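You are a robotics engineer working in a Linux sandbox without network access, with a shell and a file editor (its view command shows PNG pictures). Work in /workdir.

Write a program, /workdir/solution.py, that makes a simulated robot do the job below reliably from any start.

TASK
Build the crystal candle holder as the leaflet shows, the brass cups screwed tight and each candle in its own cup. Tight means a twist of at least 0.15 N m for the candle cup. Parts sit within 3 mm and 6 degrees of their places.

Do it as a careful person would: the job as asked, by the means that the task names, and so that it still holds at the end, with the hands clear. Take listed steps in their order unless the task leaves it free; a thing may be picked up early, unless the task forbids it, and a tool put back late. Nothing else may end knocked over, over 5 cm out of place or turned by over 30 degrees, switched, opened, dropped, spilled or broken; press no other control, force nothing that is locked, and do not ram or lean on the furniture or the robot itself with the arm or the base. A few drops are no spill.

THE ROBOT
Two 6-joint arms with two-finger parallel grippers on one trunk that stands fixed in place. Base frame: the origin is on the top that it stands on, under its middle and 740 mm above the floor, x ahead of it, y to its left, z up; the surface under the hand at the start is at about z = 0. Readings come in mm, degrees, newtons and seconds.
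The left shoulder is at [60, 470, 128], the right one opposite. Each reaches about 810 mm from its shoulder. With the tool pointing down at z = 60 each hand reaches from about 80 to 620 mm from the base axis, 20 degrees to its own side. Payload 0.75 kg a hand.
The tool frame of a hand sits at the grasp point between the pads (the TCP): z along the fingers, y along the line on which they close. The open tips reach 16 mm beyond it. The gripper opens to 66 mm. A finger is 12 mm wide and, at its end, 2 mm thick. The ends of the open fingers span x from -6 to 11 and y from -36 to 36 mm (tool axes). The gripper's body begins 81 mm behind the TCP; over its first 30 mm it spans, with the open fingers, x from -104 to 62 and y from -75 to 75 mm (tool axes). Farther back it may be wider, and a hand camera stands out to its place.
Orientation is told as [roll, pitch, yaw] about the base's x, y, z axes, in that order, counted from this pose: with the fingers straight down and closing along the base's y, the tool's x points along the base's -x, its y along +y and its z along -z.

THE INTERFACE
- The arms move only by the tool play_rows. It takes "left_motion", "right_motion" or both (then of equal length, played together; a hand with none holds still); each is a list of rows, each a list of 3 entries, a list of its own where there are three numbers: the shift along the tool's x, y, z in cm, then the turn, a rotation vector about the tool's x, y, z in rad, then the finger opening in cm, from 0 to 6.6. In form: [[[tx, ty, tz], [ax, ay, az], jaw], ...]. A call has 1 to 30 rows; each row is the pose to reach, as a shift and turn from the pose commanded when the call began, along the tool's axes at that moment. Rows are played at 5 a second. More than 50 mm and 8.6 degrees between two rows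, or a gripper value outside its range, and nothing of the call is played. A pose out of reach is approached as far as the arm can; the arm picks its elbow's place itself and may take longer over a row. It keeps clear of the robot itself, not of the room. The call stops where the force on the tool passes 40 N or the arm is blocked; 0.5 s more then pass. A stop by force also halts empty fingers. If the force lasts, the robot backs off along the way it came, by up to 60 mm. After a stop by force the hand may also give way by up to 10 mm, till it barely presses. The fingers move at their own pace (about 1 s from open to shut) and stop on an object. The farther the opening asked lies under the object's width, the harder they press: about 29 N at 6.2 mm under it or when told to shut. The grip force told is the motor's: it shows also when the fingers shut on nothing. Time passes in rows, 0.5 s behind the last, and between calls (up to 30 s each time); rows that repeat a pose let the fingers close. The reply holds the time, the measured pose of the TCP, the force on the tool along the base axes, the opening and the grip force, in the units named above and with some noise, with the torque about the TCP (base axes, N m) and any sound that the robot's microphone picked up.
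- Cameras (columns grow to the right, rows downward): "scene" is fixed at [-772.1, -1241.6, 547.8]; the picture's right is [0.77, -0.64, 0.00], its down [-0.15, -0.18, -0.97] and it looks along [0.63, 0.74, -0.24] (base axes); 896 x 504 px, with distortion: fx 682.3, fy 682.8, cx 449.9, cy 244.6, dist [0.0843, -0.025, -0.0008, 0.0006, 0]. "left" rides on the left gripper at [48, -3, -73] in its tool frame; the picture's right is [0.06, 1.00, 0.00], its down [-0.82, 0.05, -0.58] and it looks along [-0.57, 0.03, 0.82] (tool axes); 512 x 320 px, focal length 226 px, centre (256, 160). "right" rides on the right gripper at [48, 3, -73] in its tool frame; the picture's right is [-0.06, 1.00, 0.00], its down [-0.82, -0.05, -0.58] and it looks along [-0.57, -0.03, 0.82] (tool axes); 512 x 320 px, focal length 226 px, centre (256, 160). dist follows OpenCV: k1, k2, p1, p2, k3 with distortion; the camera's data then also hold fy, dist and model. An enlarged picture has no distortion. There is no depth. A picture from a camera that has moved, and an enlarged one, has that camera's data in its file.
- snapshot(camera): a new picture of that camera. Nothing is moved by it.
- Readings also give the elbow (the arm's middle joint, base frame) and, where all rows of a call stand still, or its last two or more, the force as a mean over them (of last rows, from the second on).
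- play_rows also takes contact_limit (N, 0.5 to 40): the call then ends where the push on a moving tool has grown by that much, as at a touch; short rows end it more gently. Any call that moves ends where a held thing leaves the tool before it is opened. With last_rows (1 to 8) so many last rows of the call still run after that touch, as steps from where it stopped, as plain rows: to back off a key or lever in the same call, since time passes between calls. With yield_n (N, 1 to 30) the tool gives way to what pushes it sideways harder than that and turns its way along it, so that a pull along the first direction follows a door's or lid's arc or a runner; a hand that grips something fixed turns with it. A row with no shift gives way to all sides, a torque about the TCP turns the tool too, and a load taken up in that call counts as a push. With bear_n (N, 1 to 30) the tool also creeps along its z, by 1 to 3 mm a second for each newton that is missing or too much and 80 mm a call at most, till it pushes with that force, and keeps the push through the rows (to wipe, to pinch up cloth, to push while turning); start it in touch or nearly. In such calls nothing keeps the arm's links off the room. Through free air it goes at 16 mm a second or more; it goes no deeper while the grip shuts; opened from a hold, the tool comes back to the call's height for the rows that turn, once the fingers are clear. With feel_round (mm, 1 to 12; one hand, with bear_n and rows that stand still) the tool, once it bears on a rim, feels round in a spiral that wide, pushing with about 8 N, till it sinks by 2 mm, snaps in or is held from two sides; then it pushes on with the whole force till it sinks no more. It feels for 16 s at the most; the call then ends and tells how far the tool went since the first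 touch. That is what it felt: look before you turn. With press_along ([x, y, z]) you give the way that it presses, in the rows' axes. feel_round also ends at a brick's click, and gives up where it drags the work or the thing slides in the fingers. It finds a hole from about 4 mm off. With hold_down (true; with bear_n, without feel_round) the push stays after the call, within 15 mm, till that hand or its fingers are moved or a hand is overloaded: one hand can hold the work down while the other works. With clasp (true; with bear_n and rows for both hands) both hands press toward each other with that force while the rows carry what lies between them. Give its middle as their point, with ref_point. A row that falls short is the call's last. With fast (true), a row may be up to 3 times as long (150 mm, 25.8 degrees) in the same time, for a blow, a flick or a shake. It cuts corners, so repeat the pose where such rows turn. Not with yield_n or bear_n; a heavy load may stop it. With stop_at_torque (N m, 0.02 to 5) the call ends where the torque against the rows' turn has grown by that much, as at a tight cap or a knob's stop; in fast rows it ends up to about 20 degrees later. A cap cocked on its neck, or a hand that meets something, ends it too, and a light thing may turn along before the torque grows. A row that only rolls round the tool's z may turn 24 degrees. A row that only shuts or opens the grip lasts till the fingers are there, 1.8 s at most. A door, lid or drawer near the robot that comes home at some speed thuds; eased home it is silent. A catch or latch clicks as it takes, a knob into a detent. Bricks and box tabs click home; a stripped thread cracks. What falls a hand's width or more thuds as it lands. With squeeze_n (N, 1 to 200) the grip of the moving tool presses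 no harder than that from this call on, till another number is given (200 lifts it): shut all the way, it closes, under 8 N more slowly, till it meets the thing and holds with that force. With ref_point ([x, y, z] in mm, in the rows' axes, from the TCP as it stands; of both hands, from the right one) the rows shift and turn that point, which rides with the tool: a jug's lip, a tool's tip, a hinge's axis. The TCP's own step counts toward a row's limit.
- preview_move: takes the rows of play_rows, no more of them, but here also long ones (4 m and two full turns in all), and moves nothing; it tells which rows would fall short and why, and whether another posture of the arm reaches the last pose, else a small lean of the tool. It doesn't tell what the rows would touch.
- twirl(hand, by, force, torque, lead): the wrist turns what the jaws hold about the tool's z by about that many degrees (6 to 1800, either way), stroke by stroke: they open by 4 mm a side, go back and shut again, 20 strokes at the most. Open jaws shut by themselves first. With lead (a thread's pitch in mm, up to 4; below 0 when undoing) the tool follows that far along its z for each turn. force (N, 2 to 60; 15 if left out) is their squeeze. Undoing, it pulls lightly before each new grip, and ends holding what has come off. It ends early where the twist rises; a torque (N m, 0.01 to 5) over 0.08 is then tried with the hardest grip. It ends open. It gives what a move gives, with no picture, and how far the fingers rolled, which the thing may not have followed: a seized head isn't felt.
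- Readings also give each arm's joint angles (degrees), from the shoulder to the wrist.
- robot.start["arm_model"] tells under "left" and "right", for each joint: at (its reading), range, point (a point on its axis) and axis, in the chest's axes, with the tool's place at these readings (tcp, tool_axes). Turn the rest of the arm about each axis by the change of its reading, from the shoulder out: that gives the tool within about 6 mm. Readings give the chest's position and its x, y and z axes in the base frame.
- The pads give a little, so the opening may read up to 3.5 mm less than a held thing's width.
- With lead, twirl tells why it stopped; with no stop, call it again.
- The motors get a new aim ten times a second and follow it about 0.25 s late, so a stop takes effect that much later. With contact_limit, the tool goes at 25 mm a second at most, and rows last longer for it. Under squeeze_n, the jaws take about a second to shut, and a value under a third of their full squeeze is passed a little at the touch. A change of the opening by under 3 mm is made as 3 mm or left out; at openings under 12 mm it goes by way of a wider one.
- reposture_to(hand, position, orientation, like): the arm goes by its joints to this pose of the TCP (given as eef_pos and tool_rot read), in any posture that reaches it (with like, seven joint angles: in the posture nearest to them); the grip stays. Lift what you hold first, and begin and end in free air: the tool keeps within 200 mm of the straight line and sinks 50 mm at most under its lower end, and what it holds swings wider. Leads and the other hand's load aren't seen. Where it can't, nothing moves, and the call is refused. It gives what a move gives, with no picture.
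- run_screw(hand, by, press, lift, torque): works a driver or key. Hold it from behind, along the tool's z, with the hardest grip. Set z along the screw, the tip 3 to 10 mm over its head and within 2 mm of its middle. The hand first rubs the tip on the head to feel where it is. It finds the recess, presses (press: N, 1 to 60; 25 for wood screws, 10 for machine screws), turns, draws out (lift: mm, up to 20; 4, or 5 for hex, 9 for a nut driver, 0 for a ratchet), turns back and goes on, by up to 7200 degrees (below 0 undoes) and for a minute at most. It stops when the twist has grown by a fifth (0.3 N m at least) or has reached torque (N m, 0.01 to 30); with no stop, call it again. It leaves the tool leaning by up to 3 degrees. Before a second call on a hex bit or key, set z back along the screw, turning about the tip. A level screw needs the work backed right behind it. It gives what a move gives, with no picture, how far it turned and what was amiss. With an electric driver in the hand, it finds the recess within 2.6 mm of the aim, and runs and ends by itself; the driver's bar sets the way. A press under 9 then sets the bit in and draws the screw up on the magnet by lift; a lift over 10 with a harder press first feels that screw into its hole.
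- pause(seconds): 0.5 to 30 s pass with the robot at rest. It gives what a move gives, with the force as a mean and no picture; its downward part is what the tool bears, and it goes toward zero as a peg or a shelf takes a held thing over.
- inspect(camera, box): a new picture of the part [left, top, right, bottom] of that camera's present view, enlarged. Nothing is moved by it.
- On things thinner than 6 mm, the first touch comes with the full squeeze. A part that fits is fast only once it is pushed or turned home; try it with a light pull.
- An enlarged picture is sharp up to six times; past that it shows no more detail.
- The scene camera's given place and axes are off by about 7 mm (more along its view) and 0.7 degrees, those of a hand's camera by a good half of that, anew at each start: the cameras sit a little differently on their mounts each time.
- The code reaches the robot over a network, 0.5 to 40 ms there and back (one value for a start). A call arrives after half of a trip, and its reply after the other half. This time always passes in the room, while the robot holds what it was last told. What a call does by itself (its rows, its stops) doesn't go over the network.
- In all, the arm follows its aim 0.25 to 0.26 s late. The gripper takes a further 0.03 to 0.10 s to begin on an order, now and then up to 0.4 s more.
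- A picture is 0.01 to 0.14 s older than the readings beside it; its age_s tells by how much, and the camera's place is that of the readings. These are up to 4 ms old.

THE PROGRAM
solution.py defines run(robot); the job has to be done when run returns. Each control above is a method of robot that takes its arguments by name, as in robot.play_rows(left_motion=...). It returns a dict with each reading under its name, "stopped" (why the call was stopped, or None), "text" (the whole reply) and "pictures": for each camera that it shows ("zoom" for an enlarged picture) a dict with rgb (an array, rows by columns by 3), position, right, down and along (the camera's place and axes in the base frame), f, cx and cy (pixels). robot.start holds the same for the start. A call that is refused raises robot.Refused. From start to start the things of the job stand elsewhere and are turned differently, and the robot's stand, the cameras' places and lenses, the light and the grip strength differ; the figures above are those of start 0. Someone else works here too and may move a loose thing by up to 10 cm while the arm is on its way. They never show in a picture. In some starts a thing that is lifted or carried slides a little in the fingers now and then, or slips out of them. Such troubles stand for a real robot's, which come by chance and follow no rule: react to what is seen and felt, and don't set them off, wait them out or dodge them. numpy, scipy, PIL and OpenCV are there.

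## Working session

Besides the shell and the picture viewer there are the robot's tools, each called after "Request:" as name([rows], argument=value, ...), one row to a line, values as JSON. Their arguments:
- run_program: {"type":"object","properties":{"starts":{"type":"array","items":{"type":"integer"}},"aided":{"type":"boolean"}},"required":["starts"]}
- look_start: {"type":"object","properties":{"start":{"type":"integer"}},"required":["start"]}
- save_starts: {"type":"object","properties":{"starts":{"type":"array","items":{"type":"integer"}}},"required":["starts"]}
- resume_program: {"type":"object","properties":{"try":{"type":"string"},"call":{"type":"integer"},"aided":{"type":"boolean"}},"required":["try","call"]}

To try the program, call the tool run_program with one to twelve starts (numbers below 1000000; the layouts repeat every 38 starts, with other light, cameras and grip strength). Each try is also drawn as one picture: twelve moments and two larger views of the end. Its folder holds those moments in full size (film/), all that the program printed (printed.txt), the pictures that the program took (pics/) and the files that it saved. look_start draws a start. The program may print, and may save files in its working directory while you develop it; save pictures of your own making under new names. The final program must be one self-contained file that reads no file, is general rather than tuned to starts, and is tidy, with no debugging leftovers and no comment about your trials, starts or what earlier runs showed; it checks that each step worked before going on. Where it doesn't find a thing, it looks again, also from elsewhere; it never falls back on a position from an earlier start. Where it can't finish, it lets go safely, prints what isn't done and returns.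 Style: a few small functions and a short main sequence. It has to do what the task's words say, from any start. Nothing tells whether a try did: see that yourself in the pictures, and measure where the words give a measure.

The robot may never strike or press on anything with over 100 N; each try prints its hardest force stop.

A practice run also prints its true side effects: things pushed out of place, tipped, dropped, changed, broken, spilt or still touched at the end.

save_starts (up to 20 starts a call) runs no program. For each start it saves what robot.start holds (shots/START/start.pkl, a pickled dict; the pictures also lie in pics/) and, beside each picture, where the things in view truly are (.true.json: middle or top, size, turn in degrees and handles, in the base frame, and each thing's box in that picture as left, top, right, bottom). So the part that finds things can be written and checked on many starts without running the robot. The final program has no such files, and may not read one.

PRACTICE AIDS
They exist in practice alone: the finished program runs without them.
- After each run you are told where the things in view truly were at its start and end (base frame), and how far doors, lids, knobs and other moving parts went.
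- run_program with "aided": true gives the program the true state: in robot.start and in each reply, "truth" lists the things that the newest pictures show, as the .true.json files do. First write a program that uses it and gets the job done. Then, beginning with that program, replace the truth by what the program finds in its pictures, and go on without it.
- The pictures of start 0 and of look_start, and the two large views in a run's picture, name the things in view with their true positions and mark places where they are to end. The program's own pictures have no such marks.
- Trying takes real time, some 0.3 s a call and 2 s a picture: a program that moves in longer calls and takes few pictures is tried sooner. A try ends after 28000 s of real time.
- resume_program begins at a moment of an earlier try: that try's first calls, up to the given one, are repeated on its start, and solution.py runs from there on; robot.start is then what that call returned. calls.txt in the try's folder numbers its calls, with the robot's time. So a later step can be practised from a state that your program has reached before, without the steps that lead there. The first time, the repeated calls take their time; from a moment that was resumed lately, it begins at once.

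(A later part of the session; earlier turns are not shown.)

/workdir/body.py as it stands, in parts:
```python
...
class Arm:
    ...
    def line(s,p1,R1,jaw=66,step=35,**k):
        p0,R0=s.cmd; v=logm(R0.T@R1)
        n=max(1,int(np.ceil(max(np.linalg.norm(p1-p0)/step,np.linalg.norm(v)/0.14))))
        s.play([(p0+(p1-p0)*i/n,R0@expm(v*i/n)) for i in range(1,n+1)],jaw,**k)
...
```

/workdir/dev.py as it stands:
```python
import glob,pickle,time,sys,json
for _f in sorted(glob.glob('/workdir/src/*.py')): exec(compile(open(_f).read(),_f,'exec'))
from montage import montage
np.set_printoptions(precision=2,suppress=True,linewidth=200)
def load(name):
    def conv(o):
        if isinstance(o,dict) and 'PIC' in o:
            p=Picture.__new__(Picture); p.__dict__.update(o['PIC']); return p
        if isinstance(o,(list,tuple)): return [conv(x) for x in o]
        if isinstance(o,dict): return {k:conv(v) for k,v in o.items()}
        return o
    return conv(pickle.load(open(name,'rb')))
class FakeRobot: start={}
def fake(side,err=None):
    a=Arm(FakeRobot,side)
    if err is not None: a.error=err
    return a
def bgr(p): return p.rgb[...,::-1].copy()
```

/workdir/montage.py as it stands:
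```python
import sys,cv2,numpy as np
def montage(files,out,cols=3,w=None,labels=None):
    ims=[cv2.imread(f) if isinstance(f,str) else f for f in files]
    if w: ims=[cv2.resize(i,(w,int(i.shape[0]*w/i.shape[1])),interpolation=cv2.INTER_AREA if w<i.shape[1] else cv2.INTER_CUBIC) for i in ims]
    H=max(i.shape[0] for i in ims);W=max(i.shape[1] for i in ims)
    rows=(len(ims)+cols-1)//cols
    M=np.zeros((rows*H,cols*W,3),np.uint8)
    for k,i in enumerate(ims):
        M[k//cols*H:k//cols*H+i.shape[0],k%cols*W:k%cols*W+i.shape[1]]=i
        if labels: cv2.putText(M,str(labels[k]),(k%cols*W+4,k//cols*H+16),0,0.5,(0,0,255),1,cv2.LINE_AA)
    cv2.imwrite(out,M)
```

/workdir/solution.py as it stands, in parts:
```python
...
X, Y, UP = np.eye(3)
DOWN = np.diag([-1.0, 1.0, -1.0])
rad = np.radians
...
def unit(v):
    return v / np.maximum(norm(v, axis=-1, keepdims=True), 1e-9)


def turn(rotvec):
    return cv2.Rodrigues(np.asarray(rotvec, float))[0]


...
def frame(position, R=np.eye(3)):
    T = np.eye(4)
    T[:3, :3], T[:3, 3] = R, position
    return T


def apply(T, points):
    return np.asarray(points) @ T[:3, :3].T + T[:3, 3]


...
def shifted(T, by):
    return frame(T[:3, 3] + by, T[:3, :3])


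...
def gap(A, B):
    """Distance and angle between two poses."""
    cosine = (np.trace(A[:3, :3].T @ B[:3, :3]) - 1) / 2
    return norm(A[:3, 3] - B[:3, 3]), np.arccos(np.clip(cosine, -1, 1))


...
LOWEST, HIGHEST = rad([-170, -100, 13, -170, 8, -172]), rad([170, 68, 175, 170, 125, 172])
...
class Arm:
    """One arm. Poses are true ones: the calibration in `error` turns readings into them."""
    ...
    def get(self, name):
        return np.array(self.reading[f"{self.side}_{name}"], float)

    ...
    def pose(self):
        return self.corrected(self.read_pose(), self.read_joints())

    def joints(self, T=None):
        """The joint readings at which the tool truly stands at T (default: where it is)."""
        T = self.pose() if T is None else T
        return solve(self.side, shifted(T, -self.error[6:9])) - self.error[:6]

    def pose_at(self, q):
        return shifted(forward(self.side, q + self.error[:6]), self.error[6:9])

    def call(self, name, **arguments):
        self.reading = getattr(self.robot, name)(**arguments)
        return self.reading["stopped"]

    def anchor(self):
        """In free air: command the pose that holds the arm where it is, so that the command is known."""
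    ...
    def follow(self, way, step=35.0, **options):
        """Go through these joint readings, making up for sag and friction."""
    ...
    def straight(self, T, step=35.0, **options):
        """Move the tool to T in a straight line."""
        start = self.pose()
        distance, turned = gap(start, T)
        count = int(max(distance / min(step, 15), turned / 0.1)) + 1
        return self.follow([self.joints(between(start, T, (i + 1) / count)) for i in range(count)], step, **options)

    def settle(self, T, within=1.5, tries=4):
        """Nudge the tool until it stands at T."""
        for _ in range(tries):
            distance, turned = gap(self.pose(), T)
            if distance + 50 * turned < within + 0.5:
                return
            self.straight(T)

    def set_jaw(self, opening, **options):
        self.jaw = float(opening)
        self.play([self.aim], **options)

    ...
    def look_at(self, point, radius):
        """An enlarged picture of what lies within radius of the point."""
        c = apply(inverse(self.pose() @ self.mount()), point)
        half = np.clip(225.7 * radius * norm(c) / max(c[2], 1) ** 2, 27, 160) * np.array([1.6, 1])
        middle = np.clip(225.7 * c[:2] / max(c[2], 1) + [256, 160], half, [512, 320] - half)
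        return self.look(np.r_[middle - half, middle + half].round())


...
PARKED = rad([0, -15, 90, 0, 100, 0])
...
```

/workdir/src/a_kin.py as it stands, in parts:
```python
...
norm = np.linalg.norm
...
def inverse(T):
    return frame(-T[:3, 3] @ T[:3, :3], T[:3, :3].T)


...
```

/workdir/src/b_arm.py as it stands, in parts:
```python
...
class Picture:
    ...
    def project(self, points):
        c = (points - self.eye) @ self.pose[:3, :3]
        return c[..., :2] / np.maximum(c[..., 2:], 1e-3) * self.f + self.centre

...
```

View /workdir/v/o_right.png

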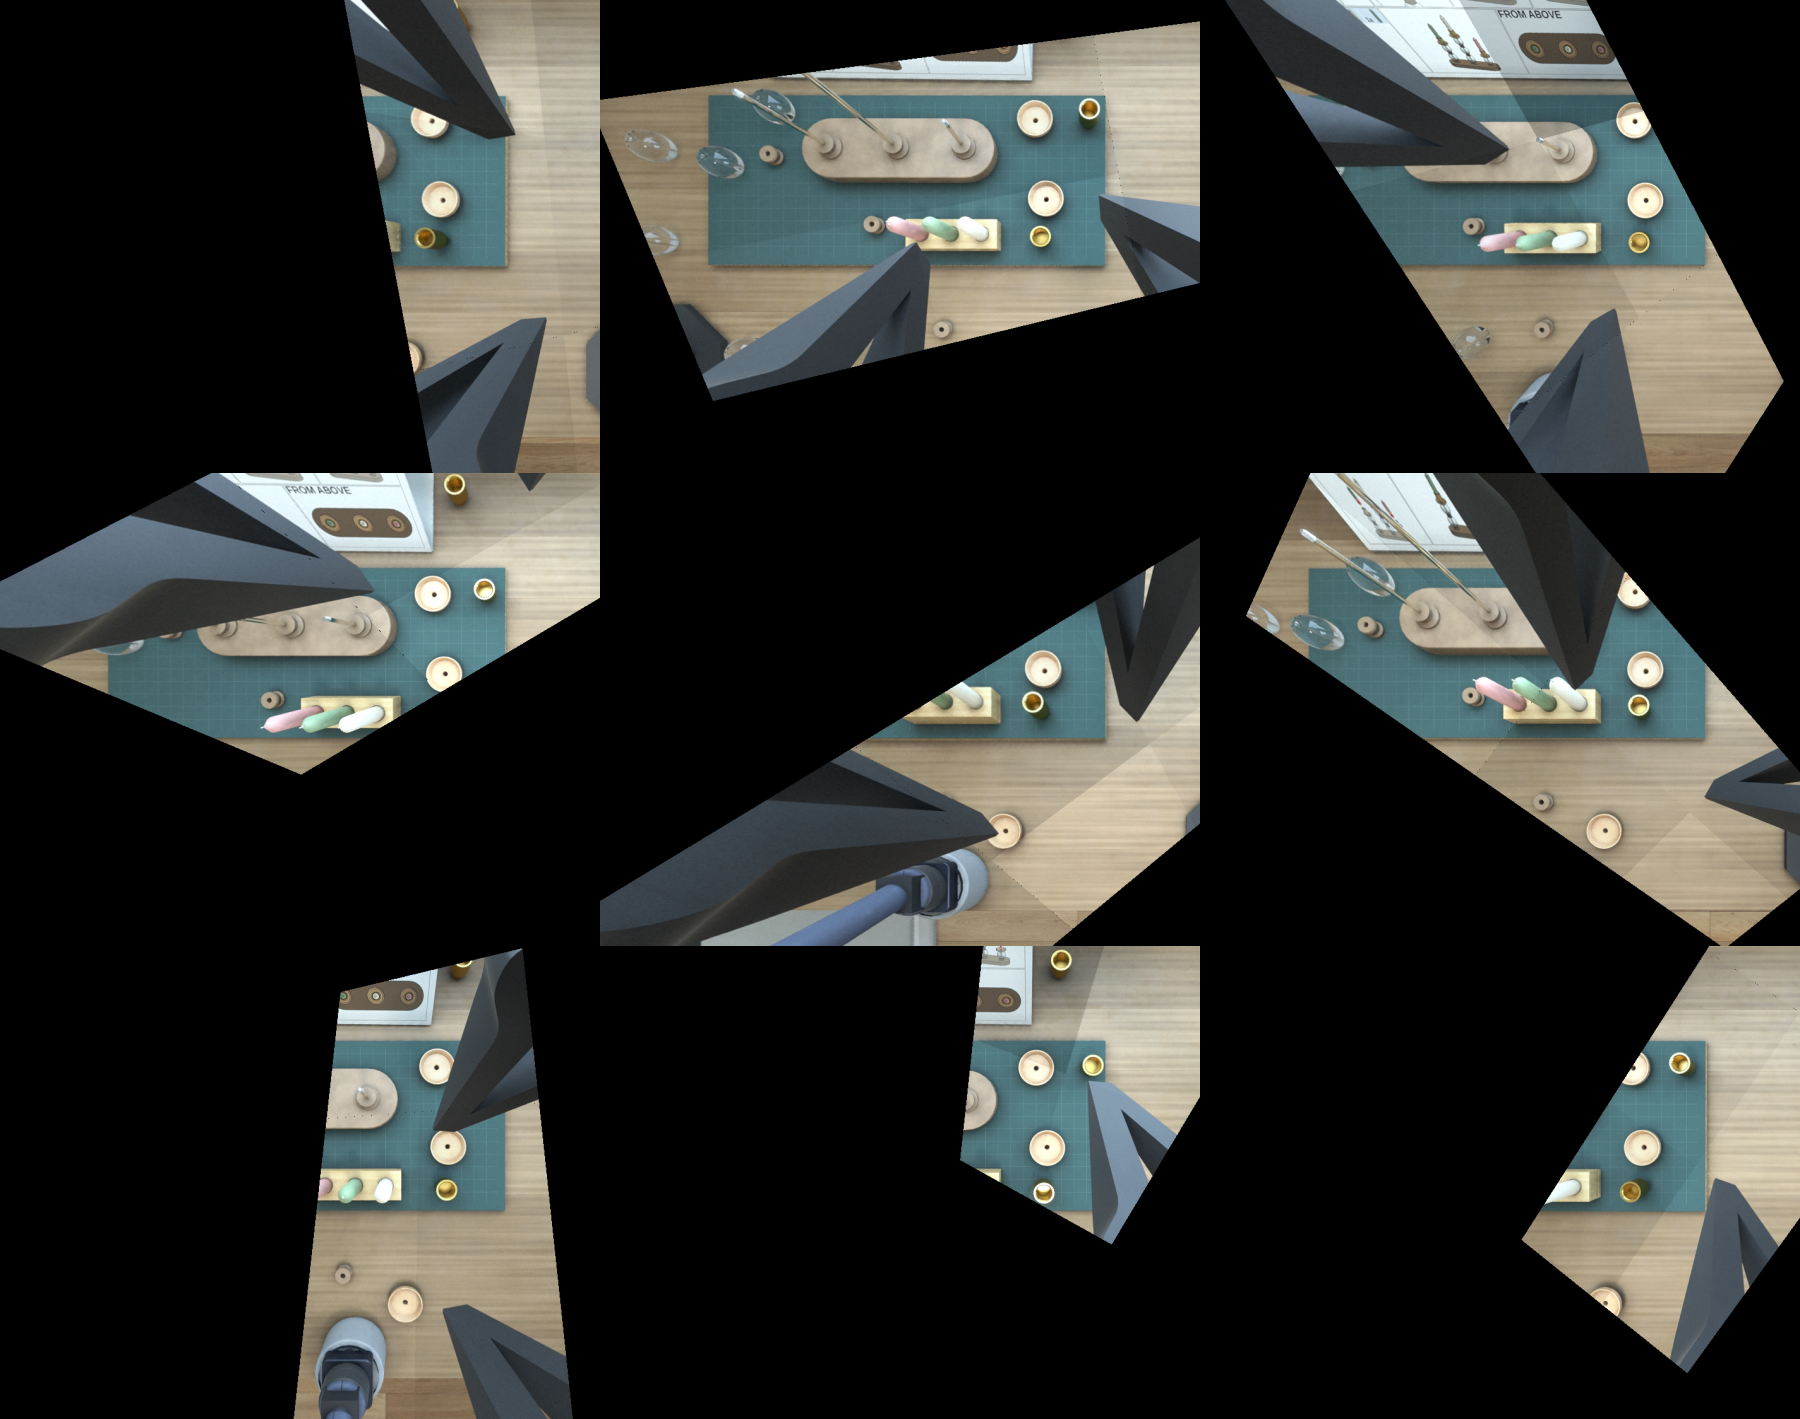

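```bash
cd /workdir; cat > lab.py <<'E'


import pickle,time
np.set_printoptions(precision=2,suppress=True,linewidth=200)
def dump(name,obj):
    def conv(o):
        if isinstance(o,Picture): return dict(PIC=dict(o.__dict__))
        if isinstance(o,(list,tuple)): return [conv(x) for x in o]
        if isinstance(o,dict): return {k:conv(v) for k,v in o.items()}
        return o
    pickle.dump(conv(obj),open(name,'wb'))
ERR5=dict(left=[0.00737, 0.0044, 0.00405, -0.02964, 0.03906, 0.02075, -4.73016, -6.74713, 0.78407, 1.43519, -3.73254, 0.78516, 0.00204, -0.00149, 0.00072, -7e-05, -0.00496],
right=[0.04123, 0.00935, -0.00254, -0.13057, -0.0058, 0.02515, 4.94493, -6.61463, 1.9042, 4.73694, 4.68819, -0.61655, 0.00064, -0.00047, -0.00033, -0.01036, -0.01054])
def setup5(robot):
    arms={s:Arm(robot,s) for s in('left','right')}
    for s,a in arms.items():
        a.anchor(); a.straight(shifted(a.pose(),UP*max(0,280-a.pose()[2,3]))) if a.get('joint angles')[3]>50 else a.follow([a.joints()+rad([0,-25,25,0,0,0])])
        a.follow([PARKED]); a.error=np.array(ERR5[s])
    return arms['left'],arms['right']
def tool_at(p,az,tilt):
    """tool pointing down, leaning by tilt so that it points toward azimuth az; tilt>0: camera underneath, <0: camera on top"""
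    R=turn(rad(az)*UP)@turn(-rad(abs(tilt))*Y)@DOWN
    if tilt<0: R=R@turn(np.pi*UP)
    return frame(np.array(p,float),R)
def view_at(P,az,tilt,dist):
    T=tool_at([0,0,0],az,tilt); c=np.array([48,0,-73])+dist*unit(np.array([-.25,0,1]))
    return shifted(T,np.array(P)-apply(T,c))
E
cat > exp.py <<'E'
def run(robot):
    L,R=setup5(robot)
    R.follow([R.joints(frame([260,-150,330],np.array([[0,0,1],[1,0,0],[0,1,0.]]).T))])
    G=[]
    for jaw in (66,26):
      L.set_jaw(jaw)
      for yaw in ((-180,-135,-90,-45,0,45,90) if jaw==66 else (-90,0)):
        T=frame([260,130,265],turn(rad(yaw)*UP)@DOWN); L.follow([L.joints(T)]); L.settle(T)
        R.call('pause',seconds=.5); L.reading=R.reading
        G.append([L.pose(),jaw,R.look_at(apply(T,[0,0,-90]),130),R.look_at(apply(T,[0,0,-20]),45)])
    dump('grip.pkl',G)
    L.set_jaw(66); L.follow([PARKED]); R.follow([PARKED])
    C={}
    def shoot(a,name,P,az,tilt,dist,radii):
        T=view_at(P,az,tilt,dist); q=a.joints(T); print(name,np.degrees(q),T[:3,3],gap(a.pose_at(q),T))
        if (q<LOWEST).any() or (q>HIGHEST).any(): print('skip'); return
        up=shifted(T,UP*max(0,260-T[2,3]))
        a.follow([a.joints(up)]); a.straight(T); a.call('pause',seconds=.5)
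        C.setdefault(name,[]).extend(a.look_at(np.array(P,float)+[0,0,dz],r) for dz,r in radii)
        a.straight(up)
    shoot(L,'ball',[262,461,19],0,0,120,[(0,32)])
    shoot(L,'ball',[379,344,28],-20,30,130,[(0,32)])
    shoot(L,'ball',[379,344,28],-50,-30,130,[(0,32)])
    shoot(L,'spool',[395,280,16],-50,40,120,[(0,20)])
    shoot(L,'spool',[395,280,16],-50,0,120,[(0,20)])
    shoot(L,'rod',[410,165,140],-50,70,130,[(0,20),(-70,40)])
    shoot(L,'rod',[410,165,140],-20,40,130,[(0,20),(-70,40)])
    shoot(L,'tall',[410,65,195],-40,70,130,[(0,20),(-100,80)])
    L.follow([PARKED])
    shoot(R,'dish',[450,-130,16],70,40,130,[(0,35)])
    shoot(R,'dish',[450,-130,16],70,0,130,[(0,35)])
    shoot(R,'cup',[462,-220,26],30,45,120,[(0,28)])
    shoot(R,'cup',[462,-220,26],30,-10,120,[(0,28)])
    shoot(R,'cup',[462,-220,26],30,10,120,[(0,28)])
    shoot(R,'short',[410,-35,85],70,55,140,[(0,20),(-40,40)])
    shoot(R,'candle',[270,-52,85],50,55,150,[(0,30),(-50,40)])
    dump('close.pkl',C)
E
cat src/*.py lab.py exp.py > solution.py
```

```text
(no output)
```

Request:
run_program(starts=[5], aided=true)

```text
start 5: the program ran to its end; ended at 177 s after 121 calls; force stops 0; side effects: none; picture: runs/009_start5/film.png
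truly, at the start (base frame, mm): crystal ball middle [463.0, 264.0, 28.0], turned 111.0 degrees; spool spacer middle [124.0, 17.0, 7.0], turned -34.0 degrees; crystal ball middle [108.0, 122.0, 19.0], turned -103.0 degrees; drip dish middle [79.0, -81.0, 7.0], turned -133.0 degrees; green candle middle [270.0, -7.0, 59.0], turned -90.0 degrees; crystal ball middle [90.0, 314.0, 19.0], turned -172.0 degrees; spool spacer middle [287.0, 120.0, 16.0], turned 78.0 degrees; crystal ball middle [262.0, 461.0, 19.0], turned -160.0 degrees; spool spacer middle [395.0, 280.0, 16.0], turned 145.0 degrees; crystal ball middle [379.0, 344.0, 28.0], turned -36.0 degrees; drip dish middle [327.0, -147.0, 16.0], turned -173.0 degrees; cream candle middle [270.0, -52.0, 59.0], turned -90.0 degrees; crystal ball middle [408.0, 463.0, 19.0], turned 26.0 degrees; drip dish middle [450.0, -130.0, 16.0], turned -90.0 degrees; pink candle middle [270.0, 38.0, 59.0], turned -90.0 degrees; candle cup middle [608.0, -167.0, 17.0], turned -43.0 degrees
truly, at the end (base frame, mm): crystal ball middle [463.0, 264.0, 28.0], turned 111.0 degrees; spool spacer middle [124.0, 17.0, 7.0], turned -34.0 degrees; crystal ball middle [108.0, 122.0, 19.0], turned -103.0 degrees; drip dish middle [79.0, -81.0, 7.0], turned -133.0 degrees; green candle middle [270.0, -7.0, 59.0], turned -90.0 degrees; crystal ball middle [90.0, 314.0, 19.0], turned -172.0 degrees; spool spacer middle [287.0, 120.0, 16.0], turned 78.0 degrees; crystal ball middle [262.0, 461.0, 19.0], turned -160.0 degrees; spool spacer middle [395.0, 280.0, 16.0], turned 145.0 degrees; crystal ball middle [296.0, 326.0, 28.0], turned -42.0 degrees; cream candle middle [270.0, -52.0, 59.0], turned -90.0 degrees; crystal ball middle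 [408.0, 463.0, 19.0], turned 26.0 degrees; drip dish middle [450.0, -130.0, 16.0], turned -90.0 degrees; pink candle middle [270.0, 38.0, 59.0], turned -90.0 degrees; candle cup middle [608.0, -167.0, 17.0], turned -43.0 degrees; candle cup middle [451.0, -212.0, 26.0], turned 148.0 degrees
ball [ -1.   -14.89 139.61   1.7   52.84  -1.76] [280.9  461.    62.42] (np.float64(1.2079226507921703e-13), np.float64(2.1073424255447017e-08))
ball [-20.65 -12.56 139.03   1.78  21.07  -1.5 ] [367.45 348.21  82.24] (np.float64(1.2710574864626038e-13), np.float64(0.0))
ball [  -3.22   -9.92  140.44  -38.48   32.44 -103.33] [352.76 375.27  65.77] (np.float64(3.2931183756819756e-13), np.float64(2.9802322387695312e-08))
spool [-17.06  -1.49 137.26 -65.94  20.31  91.52] [386.37 290.29  61.41] (np.float64(3.3516233813403333e-13), np.float64(2.9802322387695312e-08))
spool [-29.67  15.95 101.98   1.54  59.6   19.64] [407.15 265.53  59.42] (np.float64(1.1718571004216928e-13), np.float64(0.0))
rod [ -30.65   -9.6   139.28 -132.12   23.97  142.6 ] [381.54 198.92 173.64] (np.float64(2.842170943040401e-14), np.float64(2.1073424255447017e-08))
rod [-49.32  -3.75 110.43  30.09  38.1  -46.63] [389.77 172.36 191.28] (np.float64(6.355287432313019e-14), np.float64(0.0))
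tall [ -54.81   -4.15  120.63  115.88   12.5  -121.33] [376.08  93.46 228.64] (np.float64(6.355287432313019e-14), np.float64(2.9802322387695312e-08))
dish [ 28.82  17.75 108.04  59.68  31.92 -80.27] [ 442.64 -150.23   67.28] (np.float64(1.180442248897588e-13), np.float64(2.1073424255447017e-08))
dish [ 40.04  39.25  60.68   8.34  80.06 -29.19] [ 455.63 -114.52   69.12] (np.float64(1.0048591735576161e-13), np.float64(0.0))
cup [ 31.41   7.22 126.46 -52.82   2.73  62.1 ] [ 446.98 -228.67   70.06] (np.float64(3.4838338570271113e-13), np.float64(0.0))
skip
cup [  30.42   16.8   100.1     7.9    53.24 -178.81] [ 439.36 -233.07   65.48] (np.float64(6.961868572213853e-14), np.float64(2.9802322387695312e-08))
skip
cup [30.17 22.65 89.46  7.92 58.03  0.96] [ 471.59 -214.47   72.04] (np.float64(2.2914314707516465e-13), np.float64(0.0))
short [ 39.09  11.08 111.89  86.24  24.4  -95.77] [395.16 -75.79 132.54] (np.float64(1.9945885082418896e-13), np.float64(0.0))
candle [ 72.66  -6.76 133.69 -82.05  20.15 103.67] [236.1  -92.4  136.11] (np.float64(9.947598300641403e-14), np.float64(2.9802322387695312e-08))
```

```bash
cd /workdir; cat > t.py <<'E'
from dev import *
C=load('runs/009_start5/close.pkl')
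ims=[];lab=[]
for k,v in C.items():
    for i,p in enumerate(v): ims.append(bgr(p)); lab.append(f'{k}{i}')
montage(ims,'v/m.png',4,w=480,labels=lab)
E
python t.py
```

```text
(no output)
```

View /workdir/v/m.png

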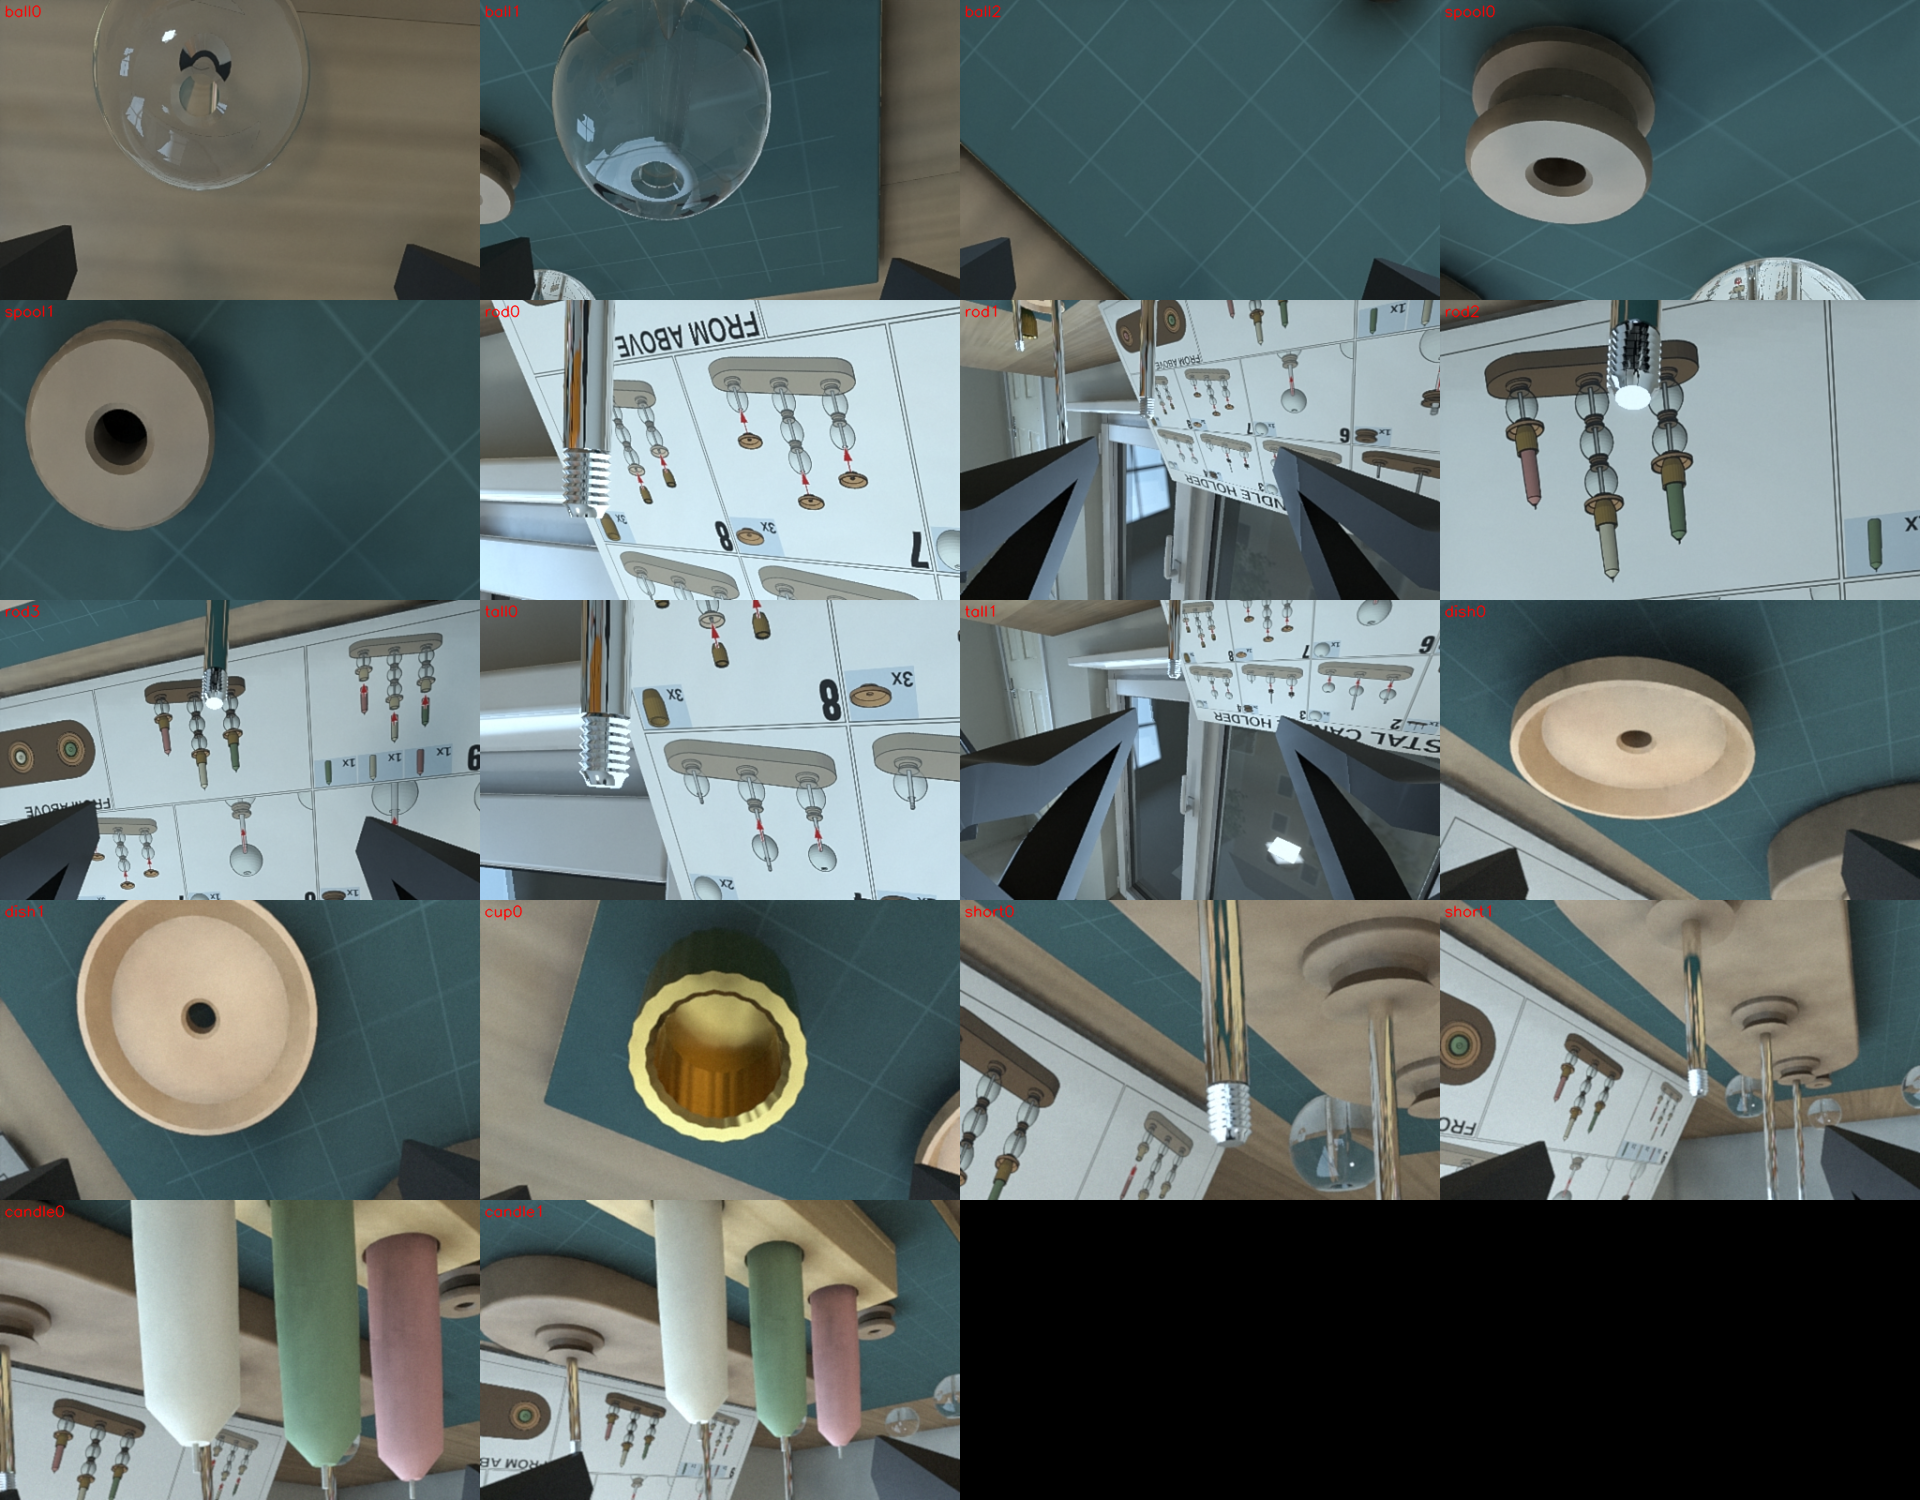

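```bash
cd /workdir; cat > t.py <<'E'
from dev import *
G=load('runs/009_start5/grip.pkl')
ims=[]
for k in (2,6,0,4,8,7):
    T,jaw,wide,close=G[k]
    # rectify onto the tool plane most square to the view
    v=apply(inverse(T),wide.eye); ax=0 if abs(v[1])>abs(v[0]) else 1
    s=2.2
    a,z=np.meshgrid(np.arange(-140,140,1/s),np.arange(-220,40,1/s))
    P=np.zeros(a.shape+(3,)); P[...,ax]=a; P[...,2]=z
    uv=wide.project(apply(T,P)).astype(np.float32)
    O=cv2.remap(bgr(wide),uv[...,0],uv[...,1],cv2.INTER_CUBIC)
    O=(255*(O/255.)**.6).astype(np.uint8)
    for g in range(-140,141,20):
        cv2.line(O,(int((g+140)*s),0),(int((g+140)*s),999),(0,255,255) if g else (0,0,255),1) if g%40==0 else None
        if g%40==0: cv2.putText(O,str(g),(int((g+140)*s)+2,560),0,.4,(0,0,255))
    for g in range(-200,41,40):
        cv2.line(O,(0,int((g+220)*s)),(999,int((g+220)*s)),(0,255,255),1); cv2.putText(O,str(g),(2,int((g+220)*s)-2),0,.4,(0,0,255))
    cv2.putText(O,f'{"xy"[ax]} eye {v.round()} jaw {jaw}',(150,14),0,.5,(0,0,255))
    ims.append(O)
montage(ims,'v/m.png',3)
E
python t.py
```

```text
(no output)
```

View /workdir/v/m.png

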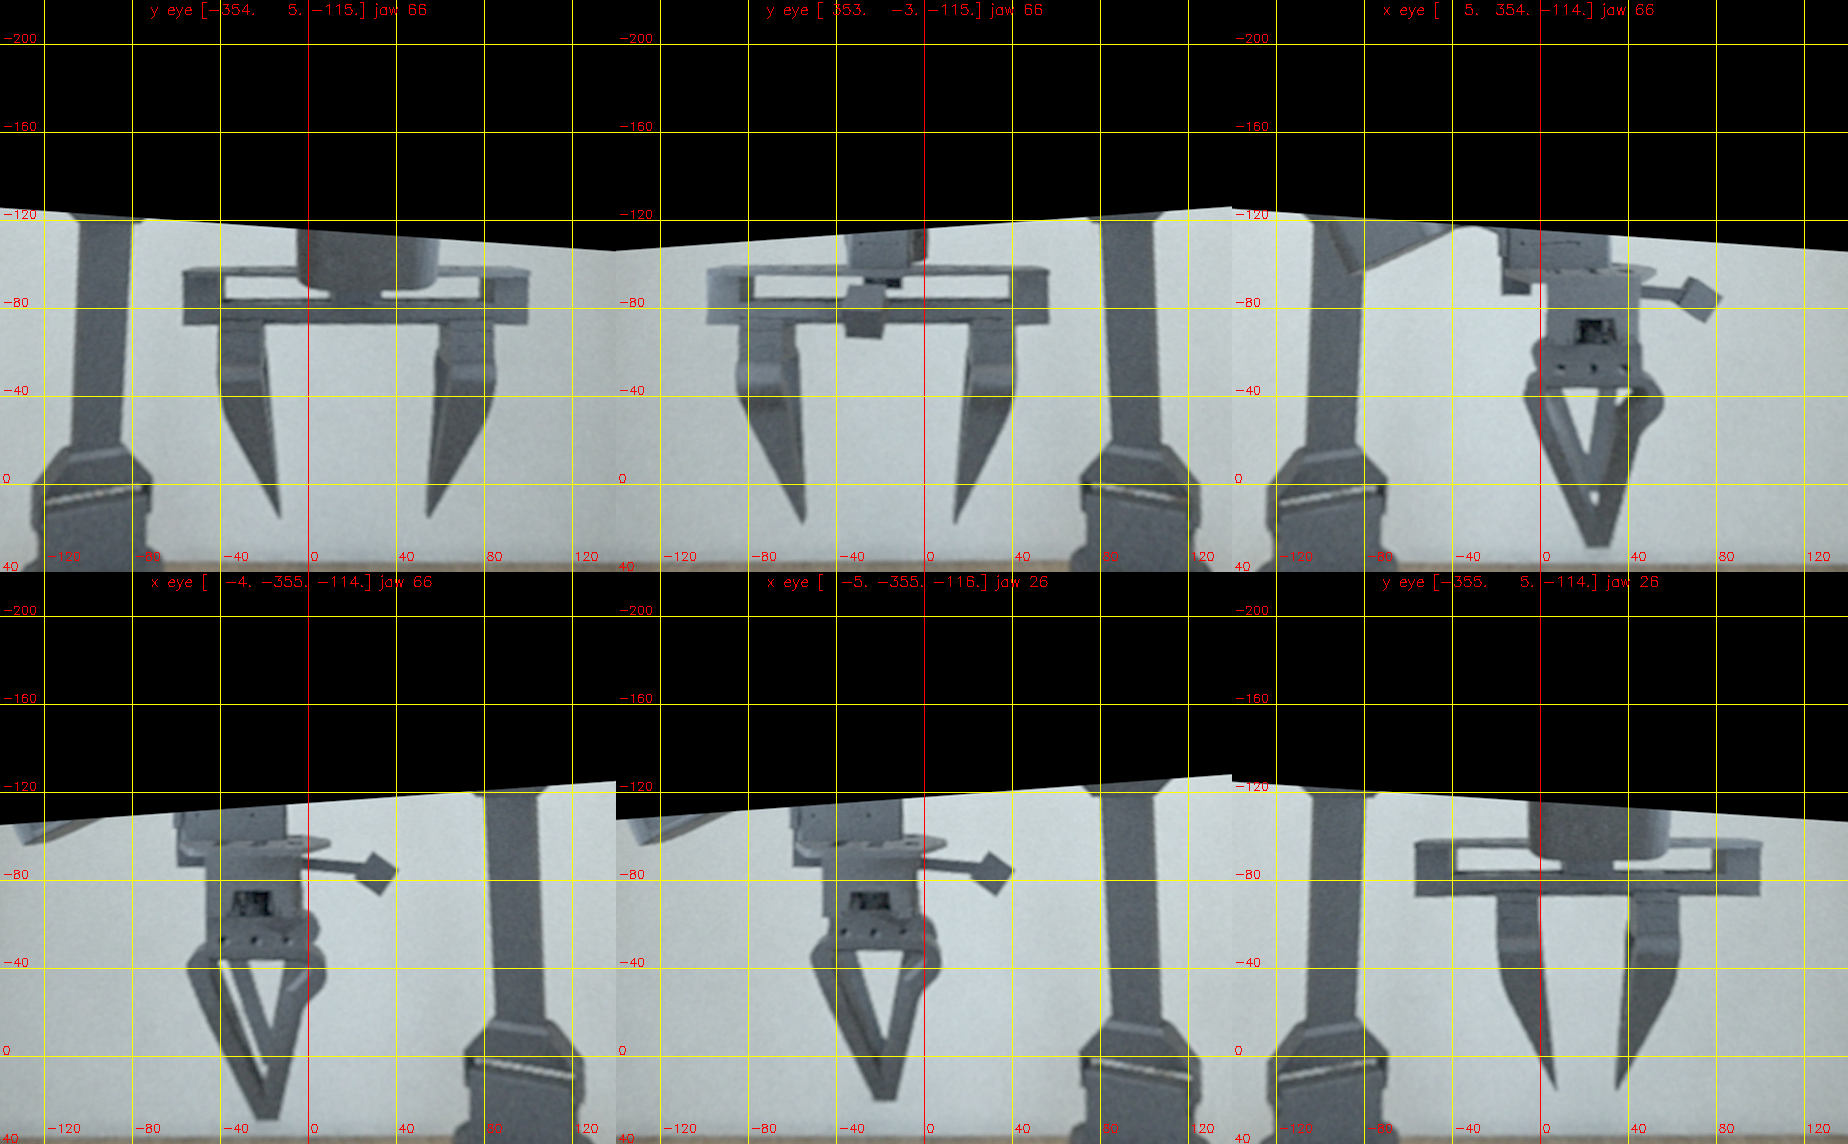

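```bash
cd /workdir; cat > t.py <<'E'
from dev import *
C=load('runs/009_start5/close.pkl')
def flat(p,c,z,half,s,grid=5):
    a,b=np.meshgrid(np.arange(-half,half,1/s),np.arange(-half,half,1/s))
    P=np.stack([c[0]+a,c[1]-b,np.full_like(a,z)],-1); uv=p.project(P).astype(np.float32)
    O=cv2.remap(bgr(p),uv[...,0],uv[...,1],cv2.INTER_CUBIC); O=(255*(O/255.)**.7).astype(np.uint8)
    for g in np.arange(-half,half+1,grid):
        k=int((g+half)*s); cv2.line(O,(k,0),(k,8),(0,0,255)); cv2.line(O,(0,k),(8,k),(0,0,255))
    cv2.drawMarker(O,(int(half*s),int(half*s)),(0,0,255))
    return O
ims=[flat(C['spool'][0],(395,280),23,30,7),flat(C['spool'][1],(395,280),23,30,7),flat(C['ball'][0],(262,461),38,30,7),flat(C['ball'][1],(379,344),47,30,7),
flat(C['dish'][0],(450,-130),23,42,5),flat(C['dish'][1],(450,-130),23,42,5),flat(C['cup'][0],(451,-212),43,42,5)]
montage(ims,'v/m.png',4)
E
python t.py
```

```text
(no output)
```

View /workdir/v/m.png

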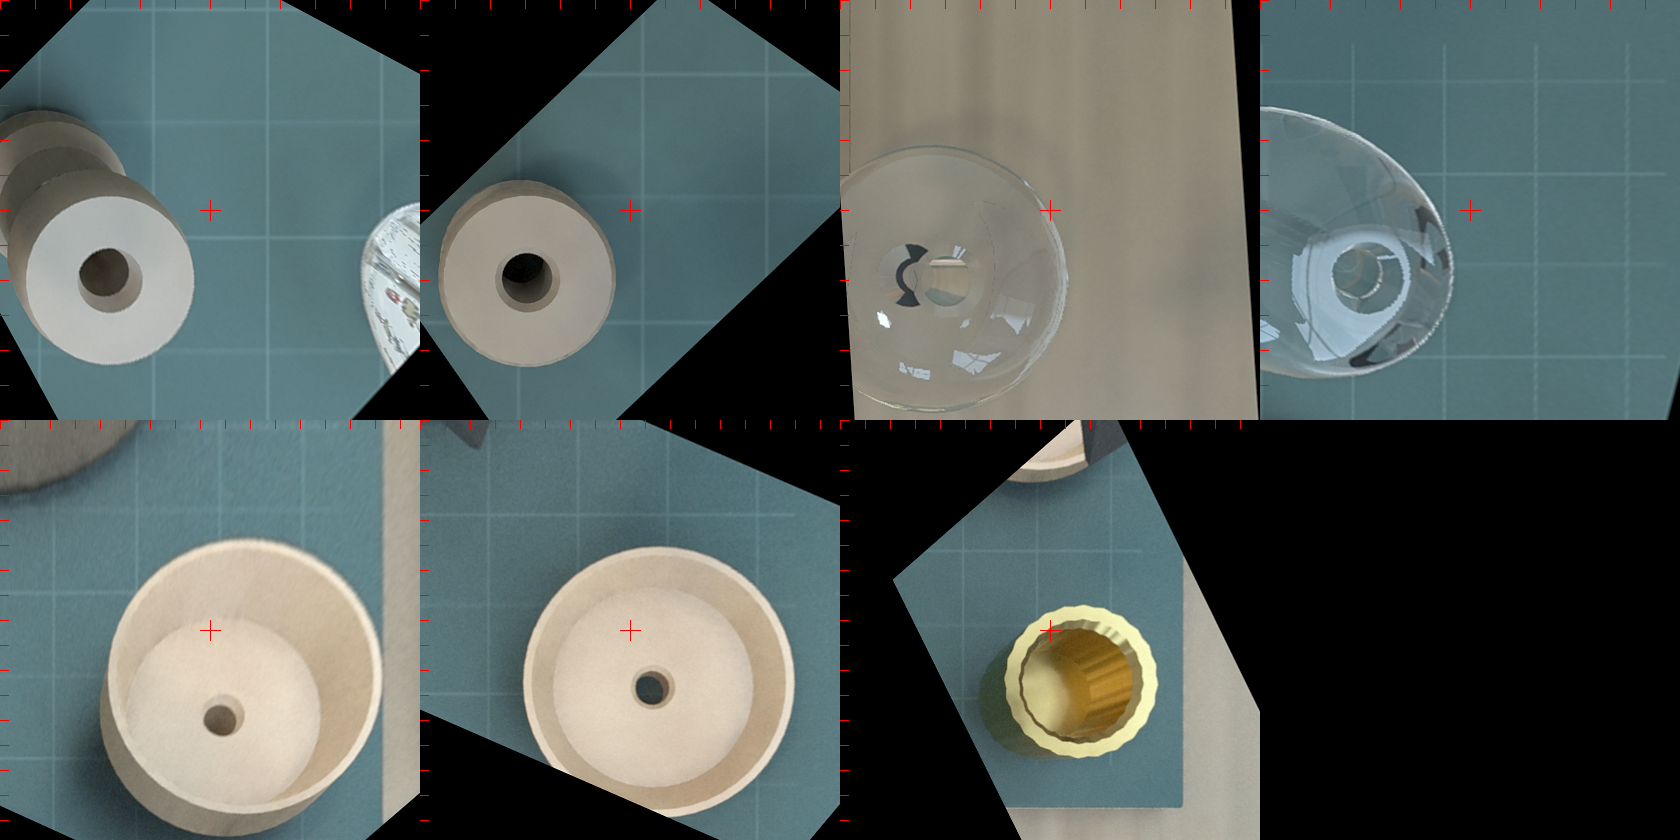

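```bash
cd /workdir; cat > t.py <<'E'
from dev import *
C=load('runs/009_start5/close.pkl')
def side(p,c,z0,z1,half,s):
    d=unit(np.r_[p.eye[:2]-c,0]); u=np.cross(UP,d)
    a,z=np.meshgrid(np.arange(-half,half,1/s),np.arange(z1,z0,-1/s))
    P=np.r_[c,0]+a[...,None]*u+z[...,None]*UP; uv=p.project(P).astype(np.float32)
    O=cv2.remap(bgr(p),uv[...,0],uv[...,1],cv2.INTER_CUBIC); O=(255*(O/255.)**.7).astype(np.uint8)
    for g in np.arange(-half,half+1,5):
        k=int((g+half)*s); cv2.line(O,(k,0),(k,8),(0,0,255))
    for g in np.arange(z0,z1,5):
        k=int((z1-g)*s); cv2.line(O,(0,k),(8,k),(0,0,255)); cv2.putText(O,str(g),(10,k+4),0,.35,(0,0,255))
    cv2.line(O,(int(half*s),0),(int(half*s),9999),(0,0,255))
    cv2.putText(O,'elev %.0f'%np.degrees(np.arctan2(p.eye[2]-(z0+z1)/2,norm(p.eye[:2]-c))),(60,25),0,.5,(0,0,255))
    return O
oL=np.array([-14.5,-9.7]); oR=np.array([5.8,-10.3])
ims=[side(C['rod'][0],oL+(410,165),130,170,15,12),side(C['rod'][2],oL+(410,165),130,170,15,12),side(C['tall'][0],oL+(410,65),180,220,15,12),side(C['short'][0],oR+(410,-35),75,115,15,12),
side(C['short'][1],oR+(410,65),10,70,22.5,8),side(C['short'][0],oR+(410,65),10,70,22.5,8),side(C['candle'][1],oR+(410,-35),0,60,22.5,8),side(C['candle'][1],oR+(270,-7),20,120,37.5,4.8),
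side(C['spool'][0],oL+(395,280),-5,40,17,10.5),side(C['dish'][0],oR+(450,-130),-20,60,30,6)]
montage(ims,'v/m.png',5)
E
python t.py
```

```text
(no output)
```

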